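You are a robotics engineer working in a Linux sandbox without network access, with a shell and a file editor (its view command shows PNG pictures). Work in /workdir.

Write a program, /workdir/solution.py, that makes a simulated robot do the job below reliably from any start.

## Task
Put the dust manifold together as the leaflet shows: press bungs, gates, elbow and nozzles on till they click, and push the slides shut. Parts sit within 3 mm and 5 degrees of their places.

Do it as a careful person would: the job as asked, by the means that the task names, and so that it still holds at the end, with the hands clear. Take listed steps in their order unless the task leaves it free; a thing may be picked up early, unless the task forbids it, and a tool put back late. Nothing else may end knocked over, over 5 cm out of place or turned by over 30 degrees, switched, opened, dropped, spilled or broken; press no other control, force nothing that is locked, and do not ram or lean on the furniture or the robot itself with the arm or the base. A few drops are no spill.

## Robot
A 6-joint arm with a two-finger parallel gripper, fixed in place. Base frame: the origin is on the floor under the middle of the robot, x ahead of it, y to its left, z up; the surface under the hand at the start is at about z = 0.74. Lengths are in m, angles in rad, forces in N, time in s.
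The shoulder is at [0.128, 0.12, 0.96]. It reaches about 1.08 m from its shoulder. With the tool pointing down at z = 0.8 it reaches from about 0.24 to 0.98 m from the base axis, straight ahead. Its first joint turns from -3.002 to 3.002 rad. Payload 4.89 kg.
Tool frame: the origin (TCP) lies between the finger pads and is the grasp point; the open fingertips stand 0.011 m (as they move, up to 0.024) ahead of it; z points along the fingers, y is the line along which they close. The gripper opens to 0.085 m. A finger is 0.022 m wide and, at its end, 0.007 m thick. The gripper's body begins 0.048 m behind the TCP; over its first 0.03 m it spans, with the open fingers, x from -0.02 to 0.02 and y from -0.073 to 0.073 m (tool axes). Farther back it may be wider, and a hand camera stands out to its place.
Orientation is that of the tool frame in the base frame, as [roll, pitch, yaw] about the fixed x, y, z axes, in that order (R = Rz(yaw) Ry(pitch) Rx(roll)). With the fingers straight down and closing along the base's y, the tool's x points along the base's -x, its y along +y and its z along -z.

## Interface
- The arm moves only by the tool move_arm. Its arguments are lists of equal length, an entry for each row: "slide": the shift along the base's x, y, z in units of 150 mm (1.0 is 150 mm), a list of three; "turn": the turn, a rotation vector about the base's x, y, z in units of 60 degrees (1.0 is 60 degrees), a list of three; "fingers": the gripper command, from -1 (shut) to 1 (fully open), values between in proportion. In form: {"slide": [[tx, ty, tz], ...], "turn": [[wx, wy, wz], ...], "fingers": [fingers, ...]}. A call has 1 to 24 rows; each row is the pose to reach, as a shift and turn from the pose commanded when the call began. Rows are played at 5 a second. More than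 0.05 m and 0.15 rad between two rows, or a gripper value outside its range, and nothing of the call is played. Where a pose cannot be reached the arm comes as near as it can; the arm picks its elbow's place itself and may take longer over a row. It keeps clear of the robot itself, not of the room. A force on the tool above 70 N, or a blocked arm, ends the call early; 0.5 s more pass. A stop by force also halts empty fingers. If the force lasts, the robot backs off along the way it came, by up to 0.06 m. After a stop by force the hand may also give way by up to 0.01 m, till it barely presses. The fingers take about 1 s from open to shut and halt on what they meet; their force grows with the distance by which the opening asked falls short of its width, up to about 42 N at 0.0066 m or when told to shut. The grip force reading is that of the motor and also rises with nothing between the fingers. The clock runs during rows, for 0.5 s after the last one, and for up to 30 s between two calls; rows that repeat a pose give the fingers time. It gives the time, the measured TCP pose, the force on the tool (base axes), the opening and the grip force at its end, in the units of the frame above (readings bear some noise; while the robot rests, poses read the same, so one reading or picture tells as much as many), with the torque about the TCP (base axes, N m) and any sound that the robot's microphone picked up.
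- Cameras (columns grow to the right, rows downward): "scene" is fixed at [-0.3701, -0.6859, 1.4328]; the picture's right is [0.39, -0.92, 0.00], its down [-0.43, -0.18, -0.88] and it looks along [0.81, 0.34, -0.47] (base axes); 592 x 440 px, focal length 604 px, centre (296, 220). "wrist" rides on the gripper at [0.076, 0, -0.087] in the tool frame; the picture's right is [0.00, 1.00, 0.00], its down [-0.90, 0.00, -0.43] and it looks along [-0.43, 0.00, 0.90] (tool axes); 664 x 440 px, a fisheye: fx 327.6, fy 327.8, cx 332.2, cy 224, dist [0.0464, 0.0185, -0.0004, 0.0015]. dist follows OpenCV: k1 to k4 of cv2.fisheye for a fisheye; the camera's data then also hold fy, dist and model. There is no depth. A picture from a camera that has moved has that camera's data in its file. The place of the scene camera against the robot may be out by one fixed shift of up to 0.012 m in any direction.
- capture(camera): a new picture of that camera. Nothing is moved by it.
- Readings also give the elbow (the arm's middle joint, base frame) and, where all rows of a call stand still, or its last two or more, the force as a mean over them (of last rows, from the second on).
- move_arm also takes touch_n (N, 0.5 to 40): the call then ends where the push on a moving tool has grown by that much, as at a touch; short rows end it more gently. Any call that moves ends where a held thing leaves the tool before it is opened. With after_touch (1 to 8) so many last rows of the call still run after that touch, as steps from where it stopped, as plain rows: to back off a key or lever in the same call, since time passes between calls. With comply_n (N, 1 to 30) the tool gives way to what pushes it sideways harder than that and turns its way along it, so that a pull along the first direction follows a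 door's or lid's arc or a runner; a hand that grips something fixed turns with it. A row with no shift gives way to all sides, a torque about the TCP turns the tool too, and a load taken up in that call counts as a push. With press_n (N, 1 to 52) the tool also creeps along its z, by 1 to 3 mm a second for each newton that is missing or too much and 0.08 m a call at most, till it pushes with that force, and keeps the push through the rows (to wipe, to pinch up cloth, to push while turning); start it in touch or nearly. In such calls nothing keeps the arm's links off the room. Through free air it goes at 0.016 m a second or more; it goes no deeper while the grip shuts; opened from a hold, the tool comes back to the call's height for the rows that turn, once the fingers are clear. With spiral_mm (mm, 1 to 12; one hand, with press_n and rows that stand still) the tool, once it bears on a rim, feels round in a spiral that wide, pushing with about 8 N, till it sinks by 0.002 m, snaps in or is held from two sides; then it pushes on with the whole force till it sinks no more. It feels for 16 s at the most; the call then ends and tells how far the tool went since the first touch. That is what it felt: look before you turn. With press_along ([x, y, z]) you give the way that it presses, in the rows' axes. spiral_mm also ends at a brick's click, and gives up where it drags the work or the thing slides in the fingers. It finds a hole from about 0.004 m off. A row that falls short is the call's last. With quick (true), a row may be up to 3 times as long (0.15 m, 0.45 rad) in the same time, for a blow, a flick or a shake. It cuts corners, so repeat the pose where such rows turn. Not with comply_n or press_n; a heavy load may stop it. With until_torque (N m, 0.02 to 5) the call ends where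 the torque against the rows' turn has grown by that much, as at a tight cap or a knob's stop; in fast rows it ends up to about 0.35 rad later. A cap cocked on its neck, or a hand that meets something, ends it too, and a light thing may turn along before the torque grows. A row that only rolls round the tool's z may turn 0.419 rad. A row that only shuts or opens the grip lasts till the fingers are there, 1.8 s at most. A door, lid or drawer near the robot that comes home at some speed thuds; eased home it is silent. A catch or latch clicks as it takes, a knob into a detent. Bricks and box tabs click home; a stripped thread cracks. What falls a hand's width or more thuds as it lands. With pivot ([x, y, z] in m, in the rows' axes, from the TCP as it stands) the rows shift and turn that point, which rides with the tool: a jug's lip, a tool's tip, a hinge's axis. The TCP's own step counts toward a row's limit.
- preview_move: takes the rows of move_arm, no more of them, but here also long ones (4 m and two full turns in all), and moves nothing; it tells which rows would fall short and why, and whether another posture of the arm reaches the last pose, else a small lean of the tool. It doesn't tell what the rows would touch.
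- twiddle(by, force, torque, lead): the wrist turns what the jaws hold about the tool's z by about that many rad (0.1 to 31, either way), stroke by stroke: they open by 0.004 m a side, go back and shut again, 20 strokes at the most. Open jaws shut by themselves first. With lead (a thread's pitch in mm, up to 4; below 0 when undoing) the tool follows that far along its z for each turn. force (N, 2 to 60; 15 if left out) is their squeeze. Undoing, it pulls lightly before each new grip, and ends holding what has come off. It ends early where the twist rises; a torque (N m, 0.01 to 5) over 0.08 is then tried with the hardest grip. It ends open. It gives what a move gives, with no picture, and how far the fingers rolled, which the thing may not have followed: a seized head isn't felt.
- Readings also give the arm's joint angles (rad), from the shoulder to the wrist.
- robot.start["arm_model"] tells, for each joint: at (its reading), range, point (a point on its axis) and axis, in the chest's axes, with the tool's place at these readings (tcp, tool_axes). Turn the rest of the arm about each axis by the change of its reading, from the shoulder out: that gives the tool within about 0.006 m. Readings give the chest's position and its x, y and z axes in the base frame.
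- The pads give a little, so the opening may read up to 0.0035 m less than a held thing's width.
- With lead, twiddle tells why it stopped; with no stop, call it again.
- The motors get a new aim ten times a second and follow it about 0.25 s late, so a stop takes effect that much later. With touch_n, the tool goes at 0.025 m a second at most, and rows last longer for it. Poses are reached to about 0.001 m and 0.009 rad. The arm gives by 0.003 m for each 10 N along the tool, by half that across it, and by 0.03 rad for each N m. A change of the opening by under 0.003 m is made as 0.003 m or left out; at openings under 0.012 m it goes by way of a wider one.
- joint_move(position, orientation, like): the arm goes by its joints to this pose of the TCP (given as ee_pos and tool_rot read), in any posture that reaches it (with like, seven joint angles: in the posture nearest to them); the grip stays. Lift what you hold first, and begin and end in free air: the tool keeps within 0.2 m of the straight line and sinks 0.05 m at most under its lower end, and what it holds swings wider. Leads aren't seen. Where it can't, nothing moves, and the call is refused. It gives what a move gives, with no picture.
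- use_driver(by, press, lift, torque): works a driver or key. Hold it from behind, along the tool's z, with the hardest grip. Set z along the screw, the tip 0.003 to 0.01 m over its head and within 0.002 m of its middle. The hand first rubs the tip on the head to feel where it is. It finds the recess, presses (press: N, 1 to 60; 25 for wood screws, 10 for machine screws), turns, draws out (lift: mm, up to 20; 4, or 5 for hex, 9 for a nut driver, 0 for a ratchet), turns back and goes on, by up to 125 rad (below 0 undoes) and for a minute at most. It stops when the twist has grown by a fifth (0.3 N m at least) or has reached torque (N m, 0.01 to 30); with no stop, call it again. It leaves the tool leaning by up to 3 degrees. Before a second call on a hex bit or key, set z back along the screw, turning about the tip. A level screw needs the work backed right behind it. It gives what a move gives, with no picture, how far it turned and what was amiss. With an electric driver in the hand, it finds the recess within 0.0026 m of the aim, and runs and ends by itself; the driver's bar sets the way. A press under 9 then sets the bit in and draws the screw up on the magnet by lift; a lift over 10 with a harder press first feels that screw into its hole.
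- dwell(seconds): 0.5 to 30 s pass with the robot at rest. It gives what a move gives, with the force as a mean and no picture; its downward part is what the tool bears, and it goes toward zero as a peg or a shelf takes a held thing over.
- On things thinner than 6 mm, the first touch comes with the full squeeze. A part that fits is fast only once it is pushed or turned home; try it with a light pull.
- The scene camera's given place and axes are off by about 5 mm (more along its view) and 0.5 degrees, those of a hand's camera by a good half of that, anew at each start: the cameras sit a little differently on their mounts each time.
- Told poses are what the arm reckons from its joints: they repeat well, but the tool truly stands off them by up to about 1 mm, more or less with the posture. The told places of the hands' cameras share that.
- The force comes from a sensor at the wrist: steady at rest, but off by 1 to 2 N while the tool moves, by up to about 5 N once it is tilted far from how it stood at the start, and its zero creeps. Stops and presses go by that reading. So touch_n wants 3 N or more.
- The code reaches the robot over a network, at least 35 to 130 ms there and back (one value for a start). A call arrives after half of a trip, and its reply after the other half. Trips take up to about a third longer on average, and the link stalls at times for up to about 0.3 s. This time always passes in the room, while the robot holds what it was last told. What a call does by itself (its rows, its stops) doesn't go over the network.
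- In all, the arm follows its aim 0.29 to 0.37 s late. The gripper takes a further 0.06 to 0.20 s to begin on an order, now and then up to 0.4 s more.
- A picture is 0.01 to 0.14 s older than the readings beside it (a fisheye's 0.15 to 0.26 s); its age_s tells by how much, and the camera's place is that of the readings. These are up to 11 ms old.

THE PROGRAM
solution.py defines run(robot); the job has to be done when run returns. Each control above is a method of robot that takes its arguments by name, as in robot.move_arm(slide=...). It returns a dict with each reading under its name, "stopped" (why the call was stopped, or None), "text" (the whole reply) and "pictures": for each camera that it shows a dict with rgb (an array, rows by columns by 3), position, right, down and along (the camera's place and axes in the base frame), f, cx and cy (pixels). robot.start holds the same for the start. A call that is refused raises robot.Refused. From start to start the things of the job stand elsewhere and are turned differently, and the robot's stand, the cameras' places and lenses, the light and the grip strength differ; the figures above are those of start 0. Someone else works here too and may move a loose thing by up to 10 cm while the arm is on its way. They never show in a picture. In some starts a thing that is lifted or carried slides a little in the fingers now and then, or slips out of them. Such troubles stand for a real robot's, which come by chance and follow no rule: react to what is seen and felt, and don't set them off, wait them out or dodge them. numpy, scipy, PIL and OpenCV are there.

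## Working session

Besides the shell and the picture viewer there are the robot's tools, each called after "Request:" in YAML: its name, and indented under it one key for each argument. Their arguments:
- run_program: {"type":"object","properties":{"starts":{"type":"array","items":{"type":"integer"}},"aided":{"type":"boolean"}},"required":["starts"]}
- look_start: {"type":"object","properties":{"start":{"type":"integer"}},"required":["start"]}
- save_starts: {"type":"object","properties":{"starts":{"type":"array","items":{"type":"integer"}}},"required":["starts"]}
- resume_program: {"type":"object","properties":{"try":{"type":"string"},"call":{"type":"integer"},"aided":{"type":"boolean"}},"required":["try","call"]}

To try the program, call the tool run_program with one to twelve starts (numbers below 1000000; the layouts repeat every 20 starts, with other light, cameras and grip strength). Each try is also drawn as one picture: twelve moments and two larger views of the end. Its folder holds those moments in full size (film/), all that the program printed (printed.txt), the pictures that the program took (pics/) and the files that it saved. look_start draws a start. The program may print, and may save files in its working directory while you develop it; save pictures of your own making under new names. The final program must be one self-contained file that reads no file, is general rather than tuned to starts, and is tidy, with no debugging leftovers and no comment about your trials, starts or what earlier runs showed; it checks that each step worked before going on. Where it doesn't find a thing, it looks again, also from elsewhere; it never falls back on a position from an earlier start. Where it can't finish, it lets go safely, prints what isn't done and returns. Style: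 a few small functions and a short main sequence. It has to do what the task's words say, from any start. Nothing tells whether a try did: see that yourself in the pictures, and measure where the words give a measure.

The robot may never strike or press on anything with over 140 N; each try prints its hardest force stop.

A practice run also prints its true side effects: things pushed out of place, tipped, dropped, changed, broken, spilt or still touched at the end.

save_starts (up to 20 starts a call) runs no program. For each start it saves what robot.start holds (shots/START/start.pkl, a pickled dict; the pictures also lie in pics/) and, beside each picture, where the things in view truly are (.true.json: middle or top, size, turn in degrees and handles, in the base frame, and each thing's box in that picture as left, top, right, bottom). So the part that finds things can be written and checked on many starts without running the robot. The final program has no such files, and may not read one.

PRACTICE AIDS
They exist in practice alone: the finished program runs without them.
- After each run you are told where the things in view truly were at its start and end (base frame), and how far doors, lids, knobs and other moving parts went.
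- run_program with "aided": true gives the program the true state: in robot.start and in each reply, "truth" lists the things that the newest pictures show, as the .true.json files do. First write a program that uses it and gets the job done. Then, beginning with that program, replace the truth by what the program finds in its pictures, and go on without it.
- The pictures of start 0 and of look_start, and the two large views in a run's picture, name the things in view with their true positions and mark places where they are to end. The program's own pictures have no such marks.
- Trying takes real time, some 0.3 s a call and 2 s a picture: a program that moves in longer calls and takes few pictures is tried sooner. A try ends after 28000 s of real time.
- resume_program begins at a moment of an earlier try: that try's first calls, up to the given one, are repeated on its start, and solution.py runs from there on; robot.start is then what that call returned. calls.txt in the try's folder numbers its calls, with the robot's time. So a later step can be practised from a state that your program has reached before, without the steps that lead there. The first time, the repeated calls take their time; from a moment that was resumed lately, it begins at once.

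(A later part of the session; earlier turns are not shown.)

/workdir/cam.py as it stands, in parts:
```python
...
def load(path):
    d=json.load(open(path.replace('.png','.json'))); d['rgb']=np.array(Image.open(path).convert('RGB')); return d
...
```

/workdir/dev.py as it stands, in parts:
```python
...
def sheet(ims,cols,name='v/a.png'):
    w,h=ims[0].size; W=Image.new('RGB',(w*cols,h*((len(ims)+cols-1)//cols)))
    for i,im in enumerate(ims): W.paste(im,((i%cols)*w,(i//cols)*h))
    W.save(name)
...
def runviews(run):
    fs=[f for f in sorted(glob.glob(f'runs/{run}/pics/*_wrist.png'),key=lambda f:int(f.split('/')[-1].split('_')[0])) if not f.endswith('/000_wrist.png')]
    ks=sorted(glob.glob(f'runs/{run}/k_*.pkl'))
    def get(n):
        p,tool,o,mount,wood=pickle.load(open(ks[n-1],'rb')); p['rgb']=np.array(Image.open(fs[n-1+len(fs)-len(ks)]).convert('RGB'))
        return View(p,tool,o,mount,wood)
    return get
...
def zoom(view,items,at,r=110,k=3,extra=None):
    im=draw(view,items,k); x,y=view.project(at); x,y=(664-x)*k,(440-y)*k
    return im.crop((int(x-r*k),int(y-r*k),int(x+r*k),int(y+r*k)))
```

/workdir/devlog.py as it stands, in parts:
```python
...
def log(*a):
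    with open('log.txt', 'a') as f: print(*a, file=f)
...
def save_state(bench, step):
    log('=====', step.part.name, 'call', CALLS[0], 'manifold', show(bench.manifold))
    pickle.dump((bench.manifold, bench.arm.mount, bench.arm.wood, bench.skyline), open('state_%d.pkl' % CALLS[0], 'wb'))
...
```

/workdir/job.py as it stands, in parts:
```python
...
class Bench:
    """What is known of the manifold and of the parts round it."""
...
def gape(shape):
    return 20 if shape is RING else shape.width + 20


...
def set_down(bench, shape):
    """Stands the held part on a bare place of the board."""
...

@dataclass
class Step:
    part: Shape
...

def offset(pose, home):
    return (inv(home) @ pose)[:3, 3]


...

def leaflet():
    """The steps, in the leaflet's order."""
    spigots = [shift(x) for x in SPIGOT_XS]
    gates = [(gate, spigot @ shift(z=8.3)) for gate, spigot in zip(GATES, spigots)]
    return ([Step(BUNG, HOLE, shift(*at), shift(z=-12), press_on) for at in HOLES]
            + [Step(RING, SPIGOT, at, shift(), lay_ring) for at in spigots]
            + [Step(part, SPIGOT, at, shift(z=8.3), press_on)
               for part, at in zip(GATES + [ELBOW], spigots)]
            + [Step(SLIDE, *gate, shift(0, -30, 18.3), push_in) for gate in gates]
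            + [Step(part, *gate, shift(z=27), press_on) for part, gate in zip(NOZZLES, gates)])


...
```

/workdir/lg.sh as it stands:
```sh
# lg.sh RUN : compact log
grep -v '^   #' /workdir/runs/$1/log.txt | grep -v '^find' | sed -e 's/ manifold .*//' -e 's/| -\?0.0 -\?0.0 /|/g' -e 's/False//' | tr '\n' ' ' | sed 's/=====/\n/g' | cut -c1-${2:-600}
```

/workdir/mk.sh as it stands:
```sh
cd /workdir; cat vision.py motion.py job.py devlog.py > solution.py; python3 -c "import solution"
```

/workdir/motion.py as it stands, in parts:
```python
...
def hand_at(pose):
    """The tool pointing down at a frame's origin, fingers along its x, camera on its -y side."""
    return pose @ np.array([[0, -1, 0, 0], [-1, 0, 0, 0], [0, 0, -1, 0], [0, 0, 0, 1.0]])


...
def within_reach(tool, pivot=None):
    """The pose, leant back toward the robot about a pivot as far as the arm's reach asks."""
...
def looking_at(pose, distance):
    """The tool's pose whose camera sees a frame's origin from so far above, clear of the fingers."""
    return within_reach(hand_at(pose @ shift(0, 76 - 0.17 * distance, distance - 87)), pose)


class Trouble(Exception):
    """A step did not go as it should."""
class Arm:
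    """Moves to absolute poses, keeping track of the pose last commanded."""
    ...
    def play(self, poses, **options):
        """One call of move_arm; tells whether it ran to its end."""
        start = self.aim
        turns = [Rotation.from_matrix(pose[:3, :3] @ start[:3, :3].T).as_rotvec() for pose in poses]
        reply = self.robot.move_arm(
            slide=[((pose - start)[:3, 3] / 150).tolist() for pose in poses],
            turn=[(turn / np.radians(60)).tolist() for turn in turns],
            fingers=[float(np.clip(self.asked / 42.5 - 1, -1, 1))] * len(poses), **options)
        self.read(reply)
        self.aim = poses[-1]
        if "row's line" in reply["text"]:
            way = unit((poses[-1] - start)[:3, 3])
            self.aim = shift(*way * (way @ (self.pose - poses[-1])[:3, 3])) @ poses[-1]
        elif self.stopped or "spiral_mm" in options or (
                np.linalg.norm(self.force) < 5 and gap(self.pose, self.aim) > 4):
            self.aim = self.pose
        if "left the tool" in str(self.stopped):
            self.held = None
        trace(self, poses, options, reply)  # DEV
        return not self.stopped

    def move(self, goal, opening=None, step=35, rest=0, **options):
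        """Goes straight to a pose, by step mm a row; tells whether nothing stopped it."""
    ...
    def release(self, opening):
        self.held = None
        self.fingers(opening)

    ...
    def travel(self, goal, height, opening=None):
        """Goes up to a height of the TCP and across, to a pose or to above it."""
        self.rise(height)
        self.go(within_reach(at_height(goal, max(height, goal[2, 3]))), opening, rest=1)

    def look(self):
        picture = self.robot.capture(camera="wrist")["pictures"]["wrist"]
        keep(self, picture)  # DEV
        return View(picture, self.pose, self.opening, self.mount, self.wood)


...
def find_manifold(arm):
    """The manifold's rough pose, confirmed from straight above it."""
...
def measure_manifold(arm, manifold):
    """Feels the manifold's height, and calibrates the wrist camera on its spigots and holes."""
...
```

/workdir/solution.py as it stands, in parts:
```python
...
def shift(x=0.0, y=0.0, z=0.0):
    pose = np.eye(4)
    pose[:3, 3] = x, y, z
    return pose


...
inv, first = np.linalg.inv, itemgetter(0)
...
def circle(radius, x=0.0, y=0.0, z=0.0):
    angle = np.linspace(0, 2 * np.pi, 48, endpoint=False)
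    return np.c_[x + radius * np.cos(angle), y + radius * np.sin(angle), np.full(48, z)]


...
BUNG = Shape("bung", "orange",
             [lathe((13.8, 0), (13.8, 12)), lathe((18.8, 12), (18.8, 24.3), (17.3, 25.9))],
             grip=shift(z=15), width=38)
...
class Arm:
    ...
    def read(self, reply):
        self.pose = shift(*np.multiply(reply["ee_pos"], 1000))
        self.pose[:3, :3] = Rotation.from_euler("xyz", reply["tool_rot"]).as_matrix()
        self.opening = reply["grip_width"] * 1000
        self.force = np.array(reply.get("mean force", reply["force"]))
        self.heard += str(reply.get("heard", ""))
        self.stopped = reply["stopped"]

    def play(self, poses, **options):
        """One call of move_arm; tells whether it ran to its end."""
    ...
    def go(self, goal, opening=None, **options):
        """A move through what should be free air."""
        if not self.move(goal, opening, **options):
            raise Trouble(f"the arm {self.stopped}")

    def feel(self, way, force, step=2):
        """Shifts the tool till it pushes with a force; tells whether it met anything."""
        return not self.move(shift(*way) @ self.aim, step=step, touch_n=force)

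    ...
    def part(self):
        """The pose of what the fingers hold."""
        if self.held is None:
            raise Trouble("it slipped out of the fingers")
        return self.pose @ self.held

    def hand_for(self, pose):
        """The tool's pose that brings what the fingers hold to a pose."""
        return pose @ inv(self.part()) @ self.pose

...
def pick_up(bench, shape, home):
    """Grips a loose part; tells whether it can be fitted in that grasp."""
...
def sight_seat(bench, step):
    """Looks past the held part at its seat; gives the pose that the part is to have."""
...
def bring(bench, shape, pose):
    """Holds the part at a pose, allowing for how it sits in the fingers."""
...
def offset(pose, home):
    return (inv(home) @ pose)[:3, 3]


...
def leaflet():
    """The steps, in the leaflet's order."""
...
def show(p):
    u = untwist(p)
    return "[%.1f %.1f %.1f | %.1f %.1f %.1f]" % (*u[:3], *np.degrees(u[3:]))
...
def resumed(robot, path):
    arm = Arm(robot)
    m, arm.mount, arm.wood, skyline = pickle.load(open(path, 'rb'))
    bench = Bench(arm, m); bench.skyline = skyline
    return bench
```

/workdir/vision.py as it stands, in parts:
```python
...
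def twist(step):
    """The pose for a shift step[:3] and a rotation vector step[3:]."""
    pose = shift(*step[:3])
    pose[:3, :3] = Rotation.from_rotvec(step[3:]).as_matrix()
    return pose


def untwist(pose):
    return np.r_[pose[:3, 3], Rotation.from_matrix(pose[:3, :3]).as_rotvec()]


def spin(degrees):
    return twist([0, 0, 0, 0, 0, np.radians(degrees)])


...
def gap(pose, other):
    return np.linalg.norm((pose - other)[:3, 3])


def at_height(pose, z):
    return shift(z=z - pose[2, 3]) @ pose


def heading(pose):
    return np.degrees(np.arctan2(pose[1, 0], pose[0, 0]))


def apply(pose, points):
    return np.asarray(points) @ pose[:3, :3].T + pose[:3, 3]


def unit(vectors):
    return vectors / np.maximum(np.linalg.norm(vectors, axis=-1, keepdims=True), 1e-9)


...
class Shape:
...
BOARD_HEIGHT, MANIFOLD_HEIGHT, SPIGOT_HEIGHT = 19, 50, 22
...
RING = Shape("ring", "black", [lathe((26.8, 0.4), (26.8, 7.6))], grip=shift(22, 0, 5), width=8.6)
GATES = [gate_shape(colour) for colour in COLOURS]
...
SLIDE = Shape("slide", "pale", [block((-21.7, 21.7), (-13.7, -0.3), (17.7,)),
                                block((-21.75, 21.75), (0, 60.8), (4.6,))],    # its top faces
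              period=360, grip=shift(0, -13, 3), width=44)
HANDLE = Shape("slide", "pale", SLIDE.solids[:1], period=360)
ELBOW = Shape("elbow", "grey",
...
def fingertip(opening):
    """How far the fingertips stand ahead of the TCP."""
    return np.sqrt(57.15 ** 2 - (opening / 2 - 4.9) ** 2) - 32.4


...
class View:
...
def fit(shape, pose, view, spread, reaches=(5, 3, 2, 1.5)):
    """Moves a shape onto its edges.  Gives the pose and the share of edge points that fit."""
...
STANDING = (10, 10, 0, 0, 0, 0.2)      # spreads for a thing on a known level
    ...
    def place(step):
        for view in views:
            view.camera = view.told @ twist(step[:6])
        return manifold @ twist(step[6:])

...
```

View /workdir/runs/019_start4/film.png

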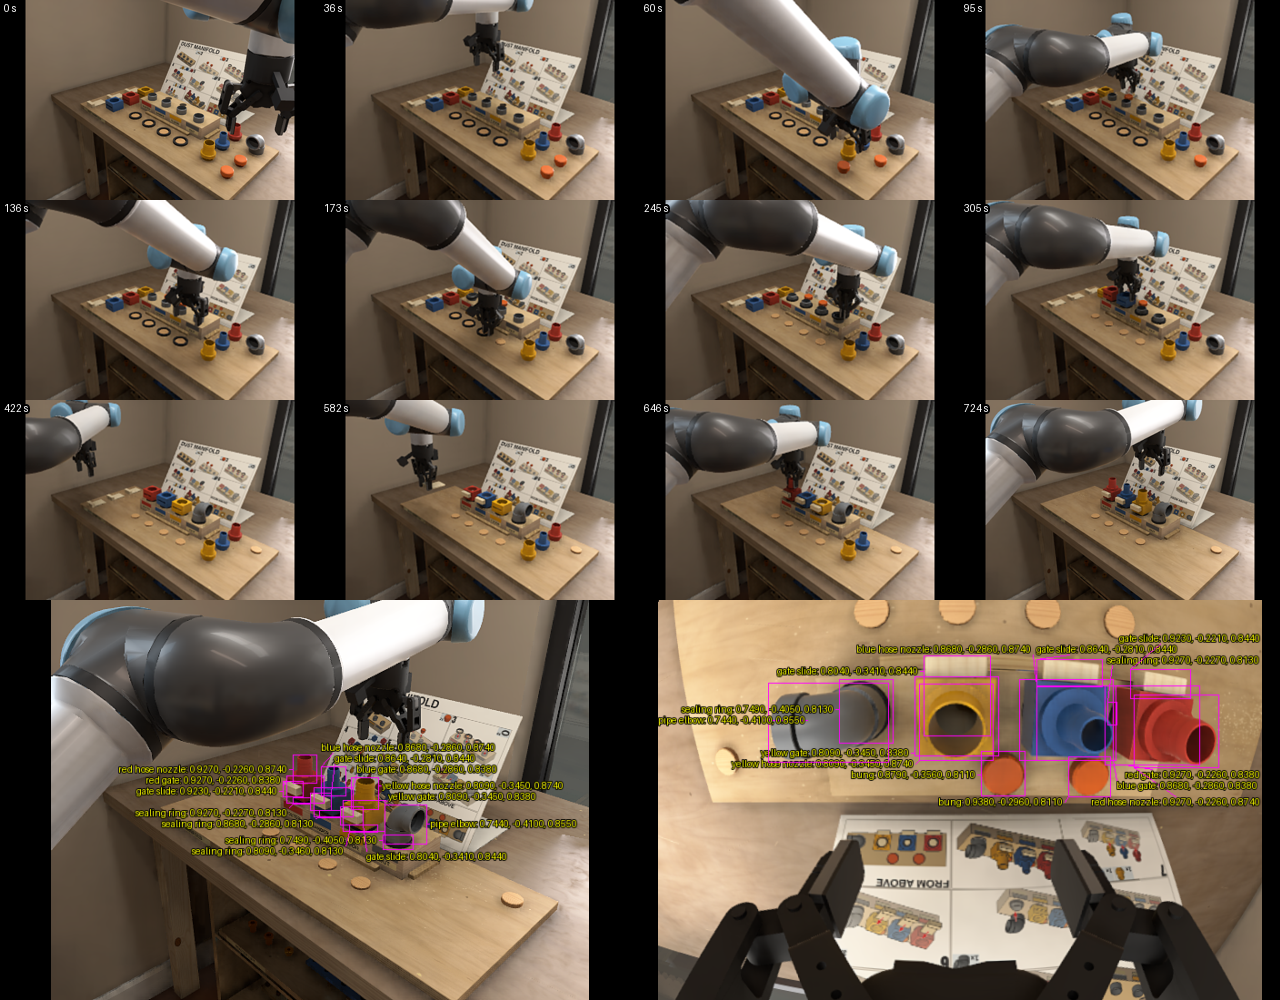

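```bash
cd /workdir; cat > x1.py <<'E'

def run(robot):
    bench = resumed(robot, '/workdir/runs/019_start2/state_56.pkl'); arm = bench.arm
    step = leaflet()[1]
    pick_up(bench, step.part, bench.manifold @ step.seat_at @ step.part_at)
    home = sight_seat(bench, step)
    bring(bench, BUNG, shift(z=18) @ home)
    for mode in ('push', 'wiggle', 'spiral'):
      for x, y in ((1,0),(0,1),(-1,0),(0,-1),(1.5,1.5),(-1.5,-1.5)):
        arm.go(arm.hand_for(home @ shift(x, y, 18)), step=10, rest=1)
        arm.feel((0, 0, -24), 6)
        z0 = offset(arm.part(), home)
        out = []
        if z0[2] > 7:
            if mode == 'push':
                top = arm.aim
                for d in (3, 6, 9):
                    r = robot.move_arm(slide=[[0,0,-0.02]]*4, turn=[[0,0,0]]*4, fingers=[-1]*4); arm.read(r); arm.aim = shift(z=-3) @ arm.aim
                    out.append((offset(arm.part(), home).round(1).tolist(), (arm.force @ home[:3,:3]).round(1).tolist(), (np.array(r['ft_torque']) @ home[:3,:3]).round(2).tolist()))
            elif mode == 'wiggle':
                top = shift(z=-4) @ arm.aim
                for rad in (0.7, 1.3, 2.0):
                    arm.play([shift(*p) @ top for p in circle(rad)[::6]] + [top])
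                    out.append((offset(arm.part(), home).round(1).tolist(), (arm.force @ home[:3,:3]).round(1).tolist()))
                    if arm.force[2] < 3: break
            else:
                arm.play([arm.aim]*2, press_n=8, spiral_mm=3)
                out.append((show(inv(home) @ arm.part()), (arm.force @ home[:3,:3]).round(1).tolist(), arm.heard))
        print(mode, x, y, z0.round(1), out)
        arm.go(arm.hand_for(home @ shift(0, 0, 18)), step=5, rest=1)
E
sh mk.sh; cat x1.py >> solution.py
```

```text
(no output)
```

Request:
resume_program:
  try: "019_start2"
  call: 56

```text
start 2: the program ran to its end; ended at 281 s after 107 calls; force stops 0; side effects: dm bung0 is still touched; picture: runs/020_start2/film.png
truly, at the start (base frame, m): sealing ring middle [0.824, -0.123, 0.763], turned -135.0 degrees; sealing ring middle [0.765, -0.182, 0.763], turned -135.0 degrees; sealing ring middle [0.706, -0.242, 0.763], turned -135.0 degrees; sealing ring middle [0.646, -0.301, 0.763], turned -135.0 degrees; gate slide middle [1.081, -0.084, 0.768], turned -135.0 degrees; gate slide middle [1.007, -0.01, 0.768], turned -135.0 degrees; gate slide middle [0.932, 0.065, 0.768], turned -135.0 degrees; red gate middle [0.958, -0.088, 0.779], turned -135.0 degrees; red hose nozzle middle [0.675, -0.499, 0.789], turned -135.0 degrees; blue gate middle [0.894, -0.025, 0.779], turned -135.0 degrees; blue hose nozzle middle [0.619, -0.442, 0.789], turned -135.0 degrees; yellow gate middle [1.022, -0.152, 0.779], turned -135.0 degrees; yellow hose nozzle middle [0.562, -0.385, 0.789], turned -135.0 degrees; pipe elbow middle [0.599, -0.55, 0.797], turned 135.0 degrees; bung middle [0.53, -0.481, 0.772], turned -135.0 degrees; bung middle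 [0.477, -0.428, 0.772], turned -135.0 degrees
truly, at the end (base frame, m): sealing ring middle [0.825, -0.123, 0.763], turned -135.0 degrees; sealing ring middle [0.765, -0.182, 0.763], turned -135.0 degrees; sealing ring middle [0.706, -0.242, 0.763], turned -135.0 degrees; sealing ring middle [0.646, -0.301, 0.763], turned -135.0 degrees; gate slide middle [1.081, -0.084, 0.768], turned -135.0 degrees; gate slide middle [1.007, -0.01, 0.768], turned -135.0 degrees; gate slide middle [0.932, 0.065, 0.768], turned -135.0 degrees; red gate middle [0.958, -0.088, 0.779], turned -135.0 degrees; red hose nozzle middle [0.675, -0.499, 0.789], turned -135.0 degrees; blue gate middle [0.895, -0.025, 0.779], turned -135.0 degrees; blue hose nozzle middle [0.619, -0.442, 0.789], turned -135.0 degrees; yellow gate middle [1.022, -0.152, 0.779], turned -135.0 degrees; yellow hose nozzle middle [0.562, -0.385, 0.789], turned -135.0 degrees; pipe elbow middle [0.599, -0.55, 0.797], turned 135.0 degrees; bung middle [0.843, -0.321, 0.829], turned -135.0 degrees; bung middle [0.902, -0.261, 0.811], turned -135.0 degrees
push 1 0 [ 0.  -0.1 10. ] [([0.0, 0.1, 6.7], [-0.8, 0.3, 0.6], [0.04, 0.01, 0.02]), ([0.3, -0.2, 3.9], [-0.6, 0.0, 0.6], [0.03, -0.03, 0.02]), ([0.4, 0.3, 1.0], [-0.1, -0.4, 0.6], [0.07, -0.01, 0.03])]
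push 0 1 [-0.2  1.3  9.7] [([-0.2, 1.2, 9.6], [0.4, -1.9, 6.0], [0.02, -0.05, 0.02]), ([-0.2, 1.1, 9.4], [0.8, -3.4, 11.2], [0.04, -0.02, 0.01]), ([-0.2, 1.1, 9.2], [1.3, -5.2, 16.2], [0.01, -0.01, 0.01])]
push -1 0 [-0.8  0.1 10.5] [([-0.7, 0.2, 10.3], [1.0, -1.1, 5.4], [-0.04, -0.02, 0.04]), ([-0.7, 0.3, 10.2], [3.4, -3.4, 11.0], [-0.11, -0.02, 0.06]), ([-0.4, 0.5, 10.0], [4.3, -2.3, 15.4], [-0.06, -0.01, 0.06])]
push 0 -1 [-0.5 -0.4 10.2] [([-0.6, -0.3, 10.1], [0.1, 1.6, 5.8], [0.06, -0.08, 0.03]), ([-0.5, -0.2, 10.0], [0.7, -1.9, 11.1], [-0.06, 0.01, 0.04]), ([-0.4, -0.6, 1.2], [0.8, 1.6, 0.8], [0.13, -0.01, 0.02])]
push 1.5 1.5 [ 0.7  1.4 10.2] [([0.6, 1.5, 10.1], [-0.4, -1.6, 5.9], [0.05, -0.08, 0.02]), ([0.6, 1.5, 10.0], [-0.1, -3.2, 11.2], [0.04, -0.13, 0.02]), ([0.5, 1.5, 9.9], [0.2, -4.5, 16.3], [0.04, -0.16, 0.01])]
push -1.5 -1.5 [-1.7 -0.9 11. ] [([-1.5, -1.2, 10.8], [1.5, 0.9, 5.8], [0.1, 0.0, 0.01]), ([-1.2, -1.1, 10.3], [2.1, -1.7, 10.8], [-0.01, 0.06, 0.05]), ([-1.1, -1.1, 10.1], [4.3, -1.6, 14.8], [-0.0, 0.04, 0.05])]
wiggle 1 0 [-0.1 -0.1  8.7] [([0.2, -0.1, 4.8], [-0.7, -0.6, 0.4])]
wiggle 0 1 [-0.1  1.3 10.1] [([-0.5, 0.4, 9.2], [0.4, -4.2, 6.4]), ([-0.1, 1.0, 5.9], [1.1, -0.8, 0.8])]
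wiggle -1 0 [-1.4  0.5 10.8] [([-0.9, 0.6, 10.3], [1.5, -1.2, 7.3]), ([-0.4, 0.8, 6.8], [3.0, 1.8, 0.8])]
wiggle 0 -1 [-0.8 -0.8  0.9] []
wiggle 1.5 1.5 [ 0.8  1.7 10.8] [([0.6, 1.6, 10.6], [0.4, -2.3, 7.8]), ([0.5, 1.4, 10.4], [-1.8, -0.6, 7.8]), ([0.4, 1.3, 10.5], [0.2, -2.2, 7.8])]
wiggle -1.5 -1.5 [-1.7 -1.1 10.7] [([-1.5, -1.1, 10.4], [1.1, -1.0, 7.1]), ([-1.1, -0.7, 6.8], [1.3, 2.8, 0.6])]
spiral 1 0 [ 0.  -0.1 10.6] [('[0.1 -0.7 0.7 | 0.3 0.1 -0.1]', [-1.4, -0.1, 5.9], '')]
spiral 0 1 [-0.7  1.6 10.3] [('[0.2 0.2 0.7 | 0.3 -0.0 0.5]', [-0.4, -1.7, 7.0], '')]
spiral -1 0 [-0.5  0.2 10.1] [('[0.7 -1.0 0.8 | 0.7 0.6 0.6]', [0.6, 0.3, 7.4], '')]
spiral 0 -1 [ 0.5 -0.8  0.8] []
spiral 1.5 1.5 [ 1.8  1.2 10.5] [('[0.9 -0.8 0.7 | 0.2 0.4 0.1]', [-1.0, -1.3, 7.1], '')]
spiral -1.5 -1.5 [-1.5 -1.1 11.3] [('[0.3 -1.0 0.8 | 0.2 -0.3 0.1]', [0.6, -0.6, 6.3], '')]
```

```bash
cd /workdir; grep -A4 spiral_mm runs/020_start2/log.txt | cut -c1-175 | tail -22; grep -n -i 'spiral' runs/020_start2/calls.txt | tail -2 | cut -c1-600; ls runs/020_start2
```

```text
   #69 t232 n2 [ 842.3 -319.7  835.9] off [0. 0. 0.] F [0.9 1.1 5.9] w38.1/0 g32 s747 {'press_n': 8, 'spiral_mm': 3}  row 2: it sank and bears again, or is h time: 232.5 ee_po
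   #70 t234 n5 [ 843.  -320.4  852.6] off [-0.  -0.1 -0.6] F [0.1 0.  0.2] w38.1/0 g33 s751    
   #71 t235 n2 [ 844.5 -320.6  852.4] off [ 0.8  0.4 -0.8] F [0.3 0.2 0.3] w38.1/0 g32 s752    
   #72 t237 n13 [ 844.4 -320.8  845.5] off [0.7 0.2 0. ] F [-0.1  0.2  0.4] w38.1/0 g33 s751 {'touch_n': 6}  row 8: the force on the tool changed by 
   #73 t242 n2 [ 842.9 -320.4  835.9] off [0. 0. 0.] F [-0.9  1.5  7. ] w38.1/0 g32 s748 {'press_n': 8, 'spiral_mm': 3}  row 2: it sank and bears again, or is h time: 242.3 ee
   #74 t244 n5 [ 842.8 -320.4  853.2] off [-0.2 -0.1  0. ] F [ 0.1 -0.1  0.1] w38.1/0 g32 s752    
   #75 t245 n2 [ 843.8 -319.8  853. ] off [ 0.  -0.2 -0.2] F [-0.1 -0.2  0. ] w38.1/0 g32 s753    
   #76 t247 n13 [ 843.6 -320.2  845.3] off [-0.2 -0.6  0. ] F [-0.2 -0.3  0.3] w38.1/0 g32 s752 {'touch_n': 6}  row 8: the force on the tool changed by 
   #77 t254 n2 [ 841.2 -320.   836. ] off [0. 0. 0.] F [-0.2 -0.6  7.4] w38.1/0 g32 s743 {'press_n': 8, 'spiral_mm': 3}  row 2: it sank and bears again, or is h time: 253.6 ee
   #78 t255 n5 [ 842.5 -320.5  852.9] off [-0.5 -0.2 -0.3] F [0.  0.2 0.1] w38.1/0 g32 s751    
   #79 t256 n2 [ 842.3 -319.7  852.9] off [-0.  -0.1 -0.3] F [-0.1  0.1  0. ] w38.1/0 g32 s750    
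   #80 t260 n13 [ 842.2 -320.   836. ] off [-0.1 -0.4  0. ] F [0.1 0.  1.1] w38.1/0 g32 s749 {'touch_n': 6}  row 13: the force on the tool changed b 
   #81 t261 n5 [ 842.6 -321.   852.7] off [-0.4 -0.7 -0.5] F [ 0.   0.1 -0.3] w38.1/0 g32 s752    
--
   #84 t270 n2 [ 841.6 -320.4  835.9] off [0. 0. 0.] F [-0.3  1.6  7.1] w38.1/0 g33 s747 {'press_n': 8, 'spiral_mm': 3}  row 2: it sank and bears again, or is h time: 270.1 ee
   #85 t272 n5 [ 843.6 -320.4  852.6] off [ 0.6 -0.1 -0.6] F [ 0.1  0.2 -0.2] w38.1/0 g33 s753    
   #86 t273 n2 [ 843.3 -318.3  852.6] off [ 0.2 -0.1 -0.6] F [0.  0.  0.1] w38.1/0 g32 s752    
   #87 t275 n13 [ 843.4 -318.4  846.5] off [ 0.3 -0.2  0. ] F [-0.1 -0.1  0.8] w38.1/0 g32 s751 {'touch_n': 6}  row 7: the force on the tool changed by 
   #88 t279 n2 [ 842.2 -319.5  836. ] off [0. 0. 0.] F [-0.8  0.   6.3] w38.1/0 g32 s748 {'press_n': 8, 'spiral_mm': 3}  row 2: it sank and bears again, or is h time: 279.0 ee
   #89 t281 n5 [ 843.1 -320.8  852.8] off [ 0.1 -0.5 -0.4] F [-0.1  0.2  0.4] w38.1/0 g32 s751    
calls.txt
film
film.png
k_001.pkl
k_002.pkl
k_003.pkl
k_004.pkl
k_005.pkl
k_006.pkl
k_007.pkl
log.txt
pics
printed.txt
solution.py
```

```bash
cd /workdir; python3 - <<'E'
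import re,glob,numpy as np
for run in ('019_start4','019_start13','019_start2','019_start15'):
    offs=[]
    for l in open(f'runs/{run}/log.txt'):
        m=re.search(r'off \[(.*?)\] F \[(.*?)\].* s(\d+)\s*$',l)
        if m: offs.append([float(x) for x in m.group(1).split()])
    o=np.array(offs); print(run,len(o),'sd',o.std(0).round(2),[o[i:i+40].mean(0).round(1).tolist() for i in range(0,len(o),40)])
E
for r in 4 13 2 15; do echo; echo $r; awk '/=====/{printf "%s%s:", " ", $2} /^bears [-0-9]|^probe/{printf "."} /TROUBLE/{printf "T"} /pushed down/{printf "D"} /^check/{printf "(%s)", $NF}' runs/019_start$r/log.txt; done
```

```text
019_start4 272 sd [0.28 0.31 0.5 ] [[0.0, 0.1, -0.2], [0.2, 0.2, 0.1], [0.0, 0.2, -0.0], [0.0, -0.0, -0.1], [-0.0, -0.0, -0.0], [0.2, 0.0, -0.3], [0.1, 0.2, -0.3]]
019_start13 276 sd [0.39 0.32 0.52] [[-0.3, 0.3, -0.1], [-0.3, 0.3, 0.1], [-0.2, 0.2, 0.2], [-0.2, 0.2, 0.2], [-0.2, 0.1, -0.1], [0.0, 0.4, -0.4], [0.3, 0.1, 0.0]]
019_start2 409 sd [0.33 0.37 0.54] [[-0.0, -0.2, -0.2], [-0.4, -0.5, -0.0], [-0.5, -0.6, -0.2], [-0.4, -0.9, -0.1], [-0.4, -0.6, 0.3], [-0.1, -0.8, -0.0], [-0.1, -0.9, -0.1], [-0.3, -1.0, 0.7], [-0.4, -0.8, -0.3], [-0.4, -0.9, 0.0], [-0.3, -0.7, 0.1]]
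019_start15 303 sd [0.34 0.36 0.52] [[-0.0, 0.3, -0.2], [0.0, 0.2, -0.0], [0.0, 0.2, 0.1], [-0.1, -0.1, -0.0], [-0.2, -0.1, -0.3], [0.0, -0.1, -0.4], [0.1, -0.1, -0.2], [-0.4, -0.1, -0.2]]

4
 bung:T...(1.0) bung:..(1.0) ring:(0.6) ring:(1.0) ring:(1.0) ring:(1.0) red:.(0.99) blue:.(0.97) yellow:.(1.0) elbow:.(0.86) slide:.(0.62) slide:.(0.64) slide:.(0.6) red:.(0.78) blue:.(0.65) yellow:..(0.73)
13
 bung:...........T.(1.0) bung:.(1.0) ring:(1.0) ring:(1.0) ring:(1.0) ring:(1.0) red:.(0.99) blue:.(0.92) yellow:.(0.99) elbow:.(0.76) slide:.(0.58) slide:.(0.6) slide:..(0.62) red:.(0.67) blue:.(0.75) yellow:.(0.76)
2
 bung:.........(0.98) bung:...........T...........T...........T...........T.(1.0) ring:(1.0) ring:(1.0) ring:(1.0) ring:(0.54)D(0.49)D(1.0) red:.(0.99) blue:.(1.0) yellow:.(1.0) elbow:...(0.71) slide:.(0.44) slide:.(0.62) slide:.(0.58) red:...(0.85) blue:.........(0.78) yellow:.(0.78)
15
 bung:T..(0.94) bung:.......(1.0) ring:(1.0) ring:(1.0) ring:(1.0) ring:(1.0) red:T.(0.97) blue:.(0.89) yellow:.(0.95) elbow:.(0.83) slide:.(0.58) slide:...........T..(0.62) slide:.(0.58) red:.(0.54)
```

```bash
cd /workdir; cat > rv.py <<'E'
# rv.py RUN pattern [radius]: crops of the pictures just before log lines matching pattern
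import sys,re
exec(open('dev.py').read())
def pics_before(run,pat):
    n=None; out=[]; step=None
    for l in open(f'runs/{run}/log.txt'):
        m=re.search(r'pic (\d+)',l)
        if m: n=int(m.group(1))
        if l.startswith('====='): step=l
        if re.search(pat,l) : out.append((n,l.strip(),step))
    return out
def manifold_of(run,step):
    return pickle.load(open(f"runs/{run}/state_{re.search(r'call (\d+)',step).group(1)}.pkl",'rb'))[0]
E
python3 - <<'E'
exec(open('rv.py').read())
ims=[]
for run,k,x in (('019_start4',[2],-126),('019_start2',[5,6,7],126)):
    g=runviews(run); c=pics_before(run,'^check')
    for i in k:
        n,l,st=c[i]; print(l); m=manifold_of(run,st); v=g(n)
        ims.append(zoom(v,[(RING,m@shift(x))],apply(m,(x,0,10)),r=70,k=3))
sheet(ims,4)
E
grep -A22 '===== ring' runs/019_start2/log.txt | tail -24 | cut -c1-150; sh lg.sh 019_start2 | sed -n 7p
```

```text
check [-1.0 1.5 0.0 | 0.0 0.0 0.0] 0.6
check [-1.6 1.3 0.0 | 0.0 0.0 -0.0] 0.54
check [-1.9 1.6 0.0 | 0.0 0.0 -0.0] 0.49
check [0.5 -1.0 0.0 | 0.0 0.0 -0.0] 1.0
--
===== ring call 350 manifold [803.8 -279.5 809.2 | -0.0 -0.0 -135.3]
find ring [('0.99', '[-125.3 -97.7 -50.0 | 0.0 0.0 0.0]'), ('0.99', '[-124.8 -96.8 -50.0 | 0.0 0.0 0.0]')]
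   #351 t516 n7 [ 808.1 -138.8  868.4] off [-0.4 -1.3 -0.1] F [-0.1 -0.1  0.6] w85.3/85 g0 s667    
   #352 pic 69
hover ring ['[-125.4 -96.9 -50.0 | 0.0 0.0 0.0]']
   #353 t518 n4 [ 809.2 -138.6  813.7] off [ 0.2 -0.7 -0.2] F [0.  0.2 0.8] w64.5/64 g0 s658    
   #354 pic 70
near [-125.3 -96.8 -50.0 | 0.0 0.0 0.0] 1.0 
   #355 t520 n4 [ 809.2 -138.7  813.8] off [ 0.1 -0.6 -0.1] F [-0.   0.1  0.6] w19.7/20 g0 s658    
   #356 t524 n18 [ 808.9 -138.8  788.6] off [-0.2 -0.7  0. ] F [ 0.1 -0.4  1.4] w19.7/20 g0 s654 {'touch_n': 4}  row 16: the force on the tool changed
   #357 t526 n3 [ 809.6 -138.3  788.5] off [ 0.5 -0.2  1.9] F [0.8 1.4 4.7] w12.7/13 g1 s654    
   #358 t527 n3 [ 809.4 -138.5  788.5] off [ 0.3 -0.4  1.9] F [1.3 1.2 4.6] w8.9/7 g21 s654    
   #359 t529 n5 [ 808.7 -138.9  873.1] off [-0.4 -0.8 -0.1] F [-0.1  0.1  0.6] w8.9/7 g22 s668    
   #360 t532 n11 [ 681.8 -435.7  873.7] off [-0.4 -0.5  0.5] F [0.1 0.2 0.5] w8.9/7 g21 s666    
   #361 pic 71
held [-1.5 1.0 0.1 | -0.2 -0.0 -0.0] 0.98
seat [-0.6 0.6 0.0 | 0.0 0.0 -0.0] 1.0
   #362 t533 n3 [ 698.3 -385.6  872.9] off [ 0.3 -1.2 -0.3] F [-0.1 -0.4  0.3] w8.9/7 g22 s652    
   #363 t534 n2 [ 698.  -385.6  870.9] off [ 0.  -1.2 -0.5] F [ 0.2 -0.1  0.4] w8.9/7 g21 s652    
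   #364 pic 72
held [0.4 -0.1 -0.0 | -0.1 0.1 -0.0] 0.95
   #365 t536 n3 [ 698.8 -385.2  863.8] off [ 0.5 -1.1  0.3] F [0.1 0.  0.6] w8.9/7 g22 s651    
   #366 t538 n14 [ 698.6 -385.3  859.1] off [ 0.3 -1.2  0. ] F [-0.3 -0.3  1. ] w8.9/7 g22 s650 {'touch_n': 3}  row 8: the force on the tool changed b
 ring call 350 hover ring ['[-125.4 -96.9 -50.0 |0.0]'] near [-125.3 -96.8 -50.0 |0.0] 1.0  held [-1.5 1.0 0.1 | -0.2 -0.0 -0.0] 0.98 seat [-0.6 0.6 0.0 |-0.0] 1.0 held [0.4 -0.1 -0.0 | -0.1 0.1 -0.0] 0.95 bears [0.7 0.8 20.6 | -0.3 -0.1 -0.0] check [-1.6 1.3 0.0 |-0.0] 0.54 pushed down [-0.1 -1.4 -16.4 | 0.2 0.1 0.1] snap check [-1.9 1.6 0.0 |-0.0] 0.49 pushed down [0.8 -1.0 -0.3 | 0.0 -0.1 0.2] snap check [0.5 -1.0 0.0 |-0.0] 1.0 
```

View /workdir/v/a.png

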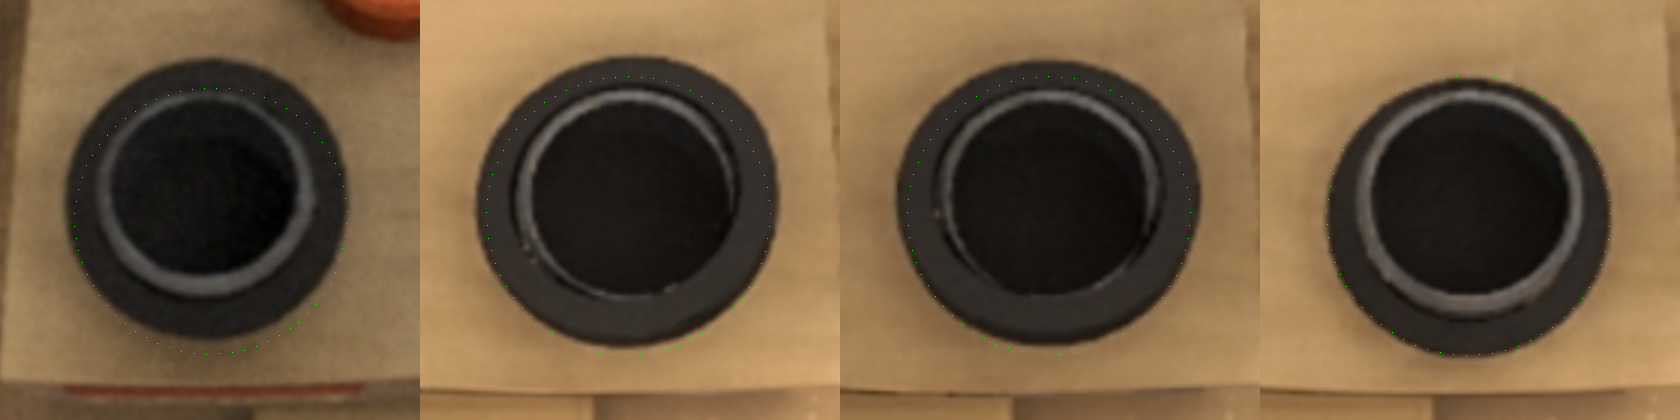

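```bash
cd /workdir; python3 - <<'E'
s=open('job.py').read()
old=s[s.index('def offset(pose, home)'):s.index('def leaflet')]
new='''def offset(arm, home):
    """Where the held part is, in the frame of its place."""
    return (inv(home) @ arm.part())[:3, 3]


def sits(bench, shape, home, least=0.35):
    """Lifts the hand off a fitted part and looks whether that sits as it should."""
    arm = bench.arm
    bench.skyline = max(bench.skyline, home[2, 3] + shape.height + 10)
    for yaw in (0, 30):
        facing = home @ shift(*shape.middle) @ spin(heading(shape.grip) - yaw)
        arm.travel(looking_at(facing, 190), bench.skyline + 25, 85)
        seen, share = fit(shape, home, arm.look(), STANDING)
        log('check', show(inv(home) @ seen), round(share, 2))  # DEV
        if share > least and gap(seen, home) < 3:
            return True
    return False


def push_down(bench, top, opening, force):
    """Presses the two fingertips down on the top of a part."""
    arm, hand = bench.arm, hand_at(top @ shift(z=fingertip(opening)))
    arm.travel(hand, bench.skyline + 25, opening)
    arm.go(shift(z=28) @ hand, step=20, rest=1)
    arm.feel((0, 0, -32 - 0.6 * force), force)
    log('pushed down', show(inv(hand) @ arm.pose), arm.heard)  # DEV


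def press_on(bench, shape, home):
    """Works a push fit into its seat and presses till it clicks."""
    arm = bench.arm
    bring(bench, shape, shift(z=18) @ home)
    arm.heard = ""
    for x, y in PROBES[:5]:
        arm.go(arm.hand_for(home @ shift(2 * x, 2 * y, 18)), step=10, rest=1)
        arm.feel((0, 0, -24), 6)
        log('bears', x, y, show(inv(home) @ arm.part()))  # DEV
        if offset(arm, home)[2] > 7:
            arm.play([arm.aim] * 2, press_n=8, spiral_mm=3, press_along=[0, 0, -1])
            log('spiral', show(inv(home) @ arm.part()), arm.heard)  # DEV
        if offset(arm, home)[2] < 7:
            break
    else:
        raise Trouble("it does not enter its seat")
    for force in (16, 22, 30, 40):
        if "snap" not in arm.heard or "pop" in arm.heard:
            arm.feel((0, 0, -4 - 0.6 * force), force)
            log('pressed', force, show(inv(home) @ arm.part()), arm.heard)  # DEV
    if "snap" not in arm.heard:
        raise Trouble("it did not click")
    arm.heard = ""
    arm.release(shape.width + 12)
    return sits(bench, shape, home)


def lay_ring(bench, shape, home):
    """Lowers the ring round its spigot till the inner finger rests on that, and lets go."""
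    arm = bench.arm
    bring(bench, shape, shift(z=SPIGOT_HEIGHT + 3) @ home)
    for x, y in PROBES[:5] + PROBES[:1]:
        arm.go(arm.hand_for(home @ shift(x, y, SPIGOT_HEIGHT + 3)), step=5, rest=1)
        arm.feel((0, 0, -13), 3, step=1)
        log('bears', x, y, show(inv(home) @ arm.part()))  # DEV
        if offset(arm, home)[2] < SPIGOT_HEIGHT - 2.5:
            break
    arm.release(20)
    for yaw in (90, 0, 45, -45):
        if sits(bench, shape, home, 0.8):
            return True
        push_down(bench, home @ shift(z=shape.height) @ spin(yaw), 44, 6)
    return sits(bench, shape, home, 0.8)


def feed_slide(arm, home):
    """Feels for the slot with the blade's tip, and feeds it about half way in."""
    for x, z in PROBES:
        start = arm.hand_for(home @ shift(x, -63, z))
        arm.go(start, step=5, rest=1)
        arm.feel(12 * home[:3, 1], 4, step=1)
        log('probe', x, z, show(inv(home) @ arm.part()), arm.heard)  # DEV
        if offset(arm, home)[1] > -55:
            arm.feel(22 * home[:3, 1], 5)
            log('fed', show(inv(home) @ arm.part()), arm.heard)  # DEV
            if offset(arm, home)[1] > -42:
                return
        arm.go(start, step=5)
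    raise Trouble("it does not enter its slot")


def push_in(bench, shape, home):
    """Feeds a slide into its gate, lets go, and pushes it shut with the fingertips."""
    arm, pusher = bench.arm, hand_at(home @ shift(0, -25, 4 + fingertip(14)))
    bring(bench, shape, home @ shift(y=-67))
    feed_slide(arm, home)
    behind = shift(*(offset(arm, home)[1] - 10) * home[:3, 1]) @ pusher
    arm.release(shape.width + 12)
    for force in (3, 4, 5):
        arm.travel(behind, bench.skyline + 25)
        arm.go(behind, 14, step=20, rest=2)
        arm.move(shift(*-4 * home[:3, 1]) @ pusher, step=3, touch_n=5)
        arm.feel(7 * home[:3, 1], force, step=0.8)
        short = (pusher - arm.pose)[:3, 3] @ home[:3, 1]
        log('pushed', round(short, 1), arm.heard)  # DEV
        arm.go(shift(*-6 * home[:3, 1]) @ arm.aim)
        reseat_gate(bench, home)
        if short < 2 and sits(bench, HANDLE, home):
            return True
    return False


def reseat_gate(bench, slide_home):
    """Presses a slide's gate on again if it was heard to come off."""
    if "pop" in bench.arm.heard:
        bench.arm.heard = ""
        push_down(bench, slide_home @ inv(SLIDE_IN_GATE) @ shift(z=GATES[0].height), 44, 30)


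def free_hand(bench, shape):
    """After trouble: stands what is still held on the board, and takes the open hand up."""
    arm = bench.arm
    try:
        if arm.held is not None and abs(arm.opening - shape.width) < 4:
            set_down(bench, shape)
    except Trouble as trouble:
        print(f"{shape.name}: {trouble}")
    arm.release(max(gape(shape), arm.opening))
    arm.move(within_reach(at_height(arm.aim, max(arm.aim[2, 3], bench.skyline + 25))), step=20)
    bench.views = []


def fit_part(bench, step):
    """Fetches a part and fits it, trying again after trouble; tells whether it sits."""
    for _ in range(10):
        home = bench.manifold @ step.seat_at @ step.part_at
        try:
            if step.part is SLIDE:
                reseat_gate(bench, home)
            while not pick_up(bench, step.part, home):
                set_down(bench, step.part)
            if step.fitter(bench, step.part, sight_seat(bench, step)):
                return True
            raise Trouble("it does not sit as it should")
        except Trouble as trouble:
            print(f"{step.part.name}: {trouble}")
            log("TROUBLE", trouble)  # DEV
            bench.arm.look()  # DEV
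            free_hand(bench, step.part)
    return False


'''
s=s.replace(old,new)
s=s.replace("Step(SLIDE, *gate, shift(0, -30, 18.3), push_in)","Step(SLIDE, *gate, SLIDE_IN_GATE, push_in)")
s=s.replace('''@dataclass
class Step:''','''SLIDE_IN_GATE = shift(0, -30, 18.3)
PROBES = [(0, 0), (0, 1), (0, -1), (1, 0), (-1, 0),     # offsets at which a seat is felt for
          (1, 1), (-1, 1), (1, -1), (-1, -1), (0, 2), (0, -2)]


@dataclass
class Step:''')
s=s[:s.index('def run(robot)')]+'''def run(robot):
    arm, steps = Arm(robot), leaflet()
    try:
        bench = Bench(arm, measure_manifold(arm, find_manifold(arm)))
    except Trouble as trouble:
        print(f"Nothing is fitted: {trouble}.")
        return
    for done, step in enumerate(steps):
        save_state(bench, step)  # DEV
        if not fit_part(bench, step):
            print("Not fitted:", ", ".join(left.part.name for left in steps[done:]))
            return
    print("The manifold is put together.")
'''
open('job.py','w').write(s)
s=open('vision.py').read()
s=s.replace('HANDLE = Shape("slide", "pale", SLIDE.solids[:1], period=360)','HANDLE = Shape("slide", "pale", SLIDE.solids[:1], period=360, grip=SLIDE.grip)')
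open('vision.py','w').write(s)
s=open('motion.py').read()
old=s[s.index('''        if "row's line" in reply["text"]:'''):s.index('''        if "left the tool"''')]
new='''        free = np.linalg.norm(self.force) < 3
        if "row's line" in reply["text"]:   # after a touch, the aim stays on the line of the move
            way = unit((poses[-1] - start)[:3, 3])
            self.aim = shift(*way * (way @ (self.pose - poses[-1])[:3, 3])) @ poses[-1]
        elif self.stopped or "spiral_mm" in options or free and gap(self.pose, self.aim) > 4:
            self.aim = self.pose
        elif free and gap(start, self.aim) > 8:     # keeps the reckoned aim from drifting
            self.aim = self.aim @ twist(0.2 * untwist(inv(self.aim) @ self.pose))
'''
s=s.replace(old,new)
open('motion.py','w').write(s)
E
cat > sm.sh <<'E'
# sm.sh RUNPREFIX : one-line summaries
cd /workdir; for d in runs/$1_*; do printf "%s" "${d#runs/}"; awk '/=====/{printf " %s:", substr($2,1,2) (($3=="call")?"":substr($3,1,1))} /^bears [-0-9]|^probe/{printf "."} /^spiral/{printf "S"} /FETCH/{printf "F"} /TROUBLE/{printf "T"} /pushed down/{printf "D"} /^pushed [-0-9]/{printf "p%s", $2} /pop/&&!/^   #/{printf "!"} /^check/{if($NF<0.8) printf "(%s)", $NF}' $d/log.txt; echo; done
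E
sh mk.sh
```

```text
(no output)
```

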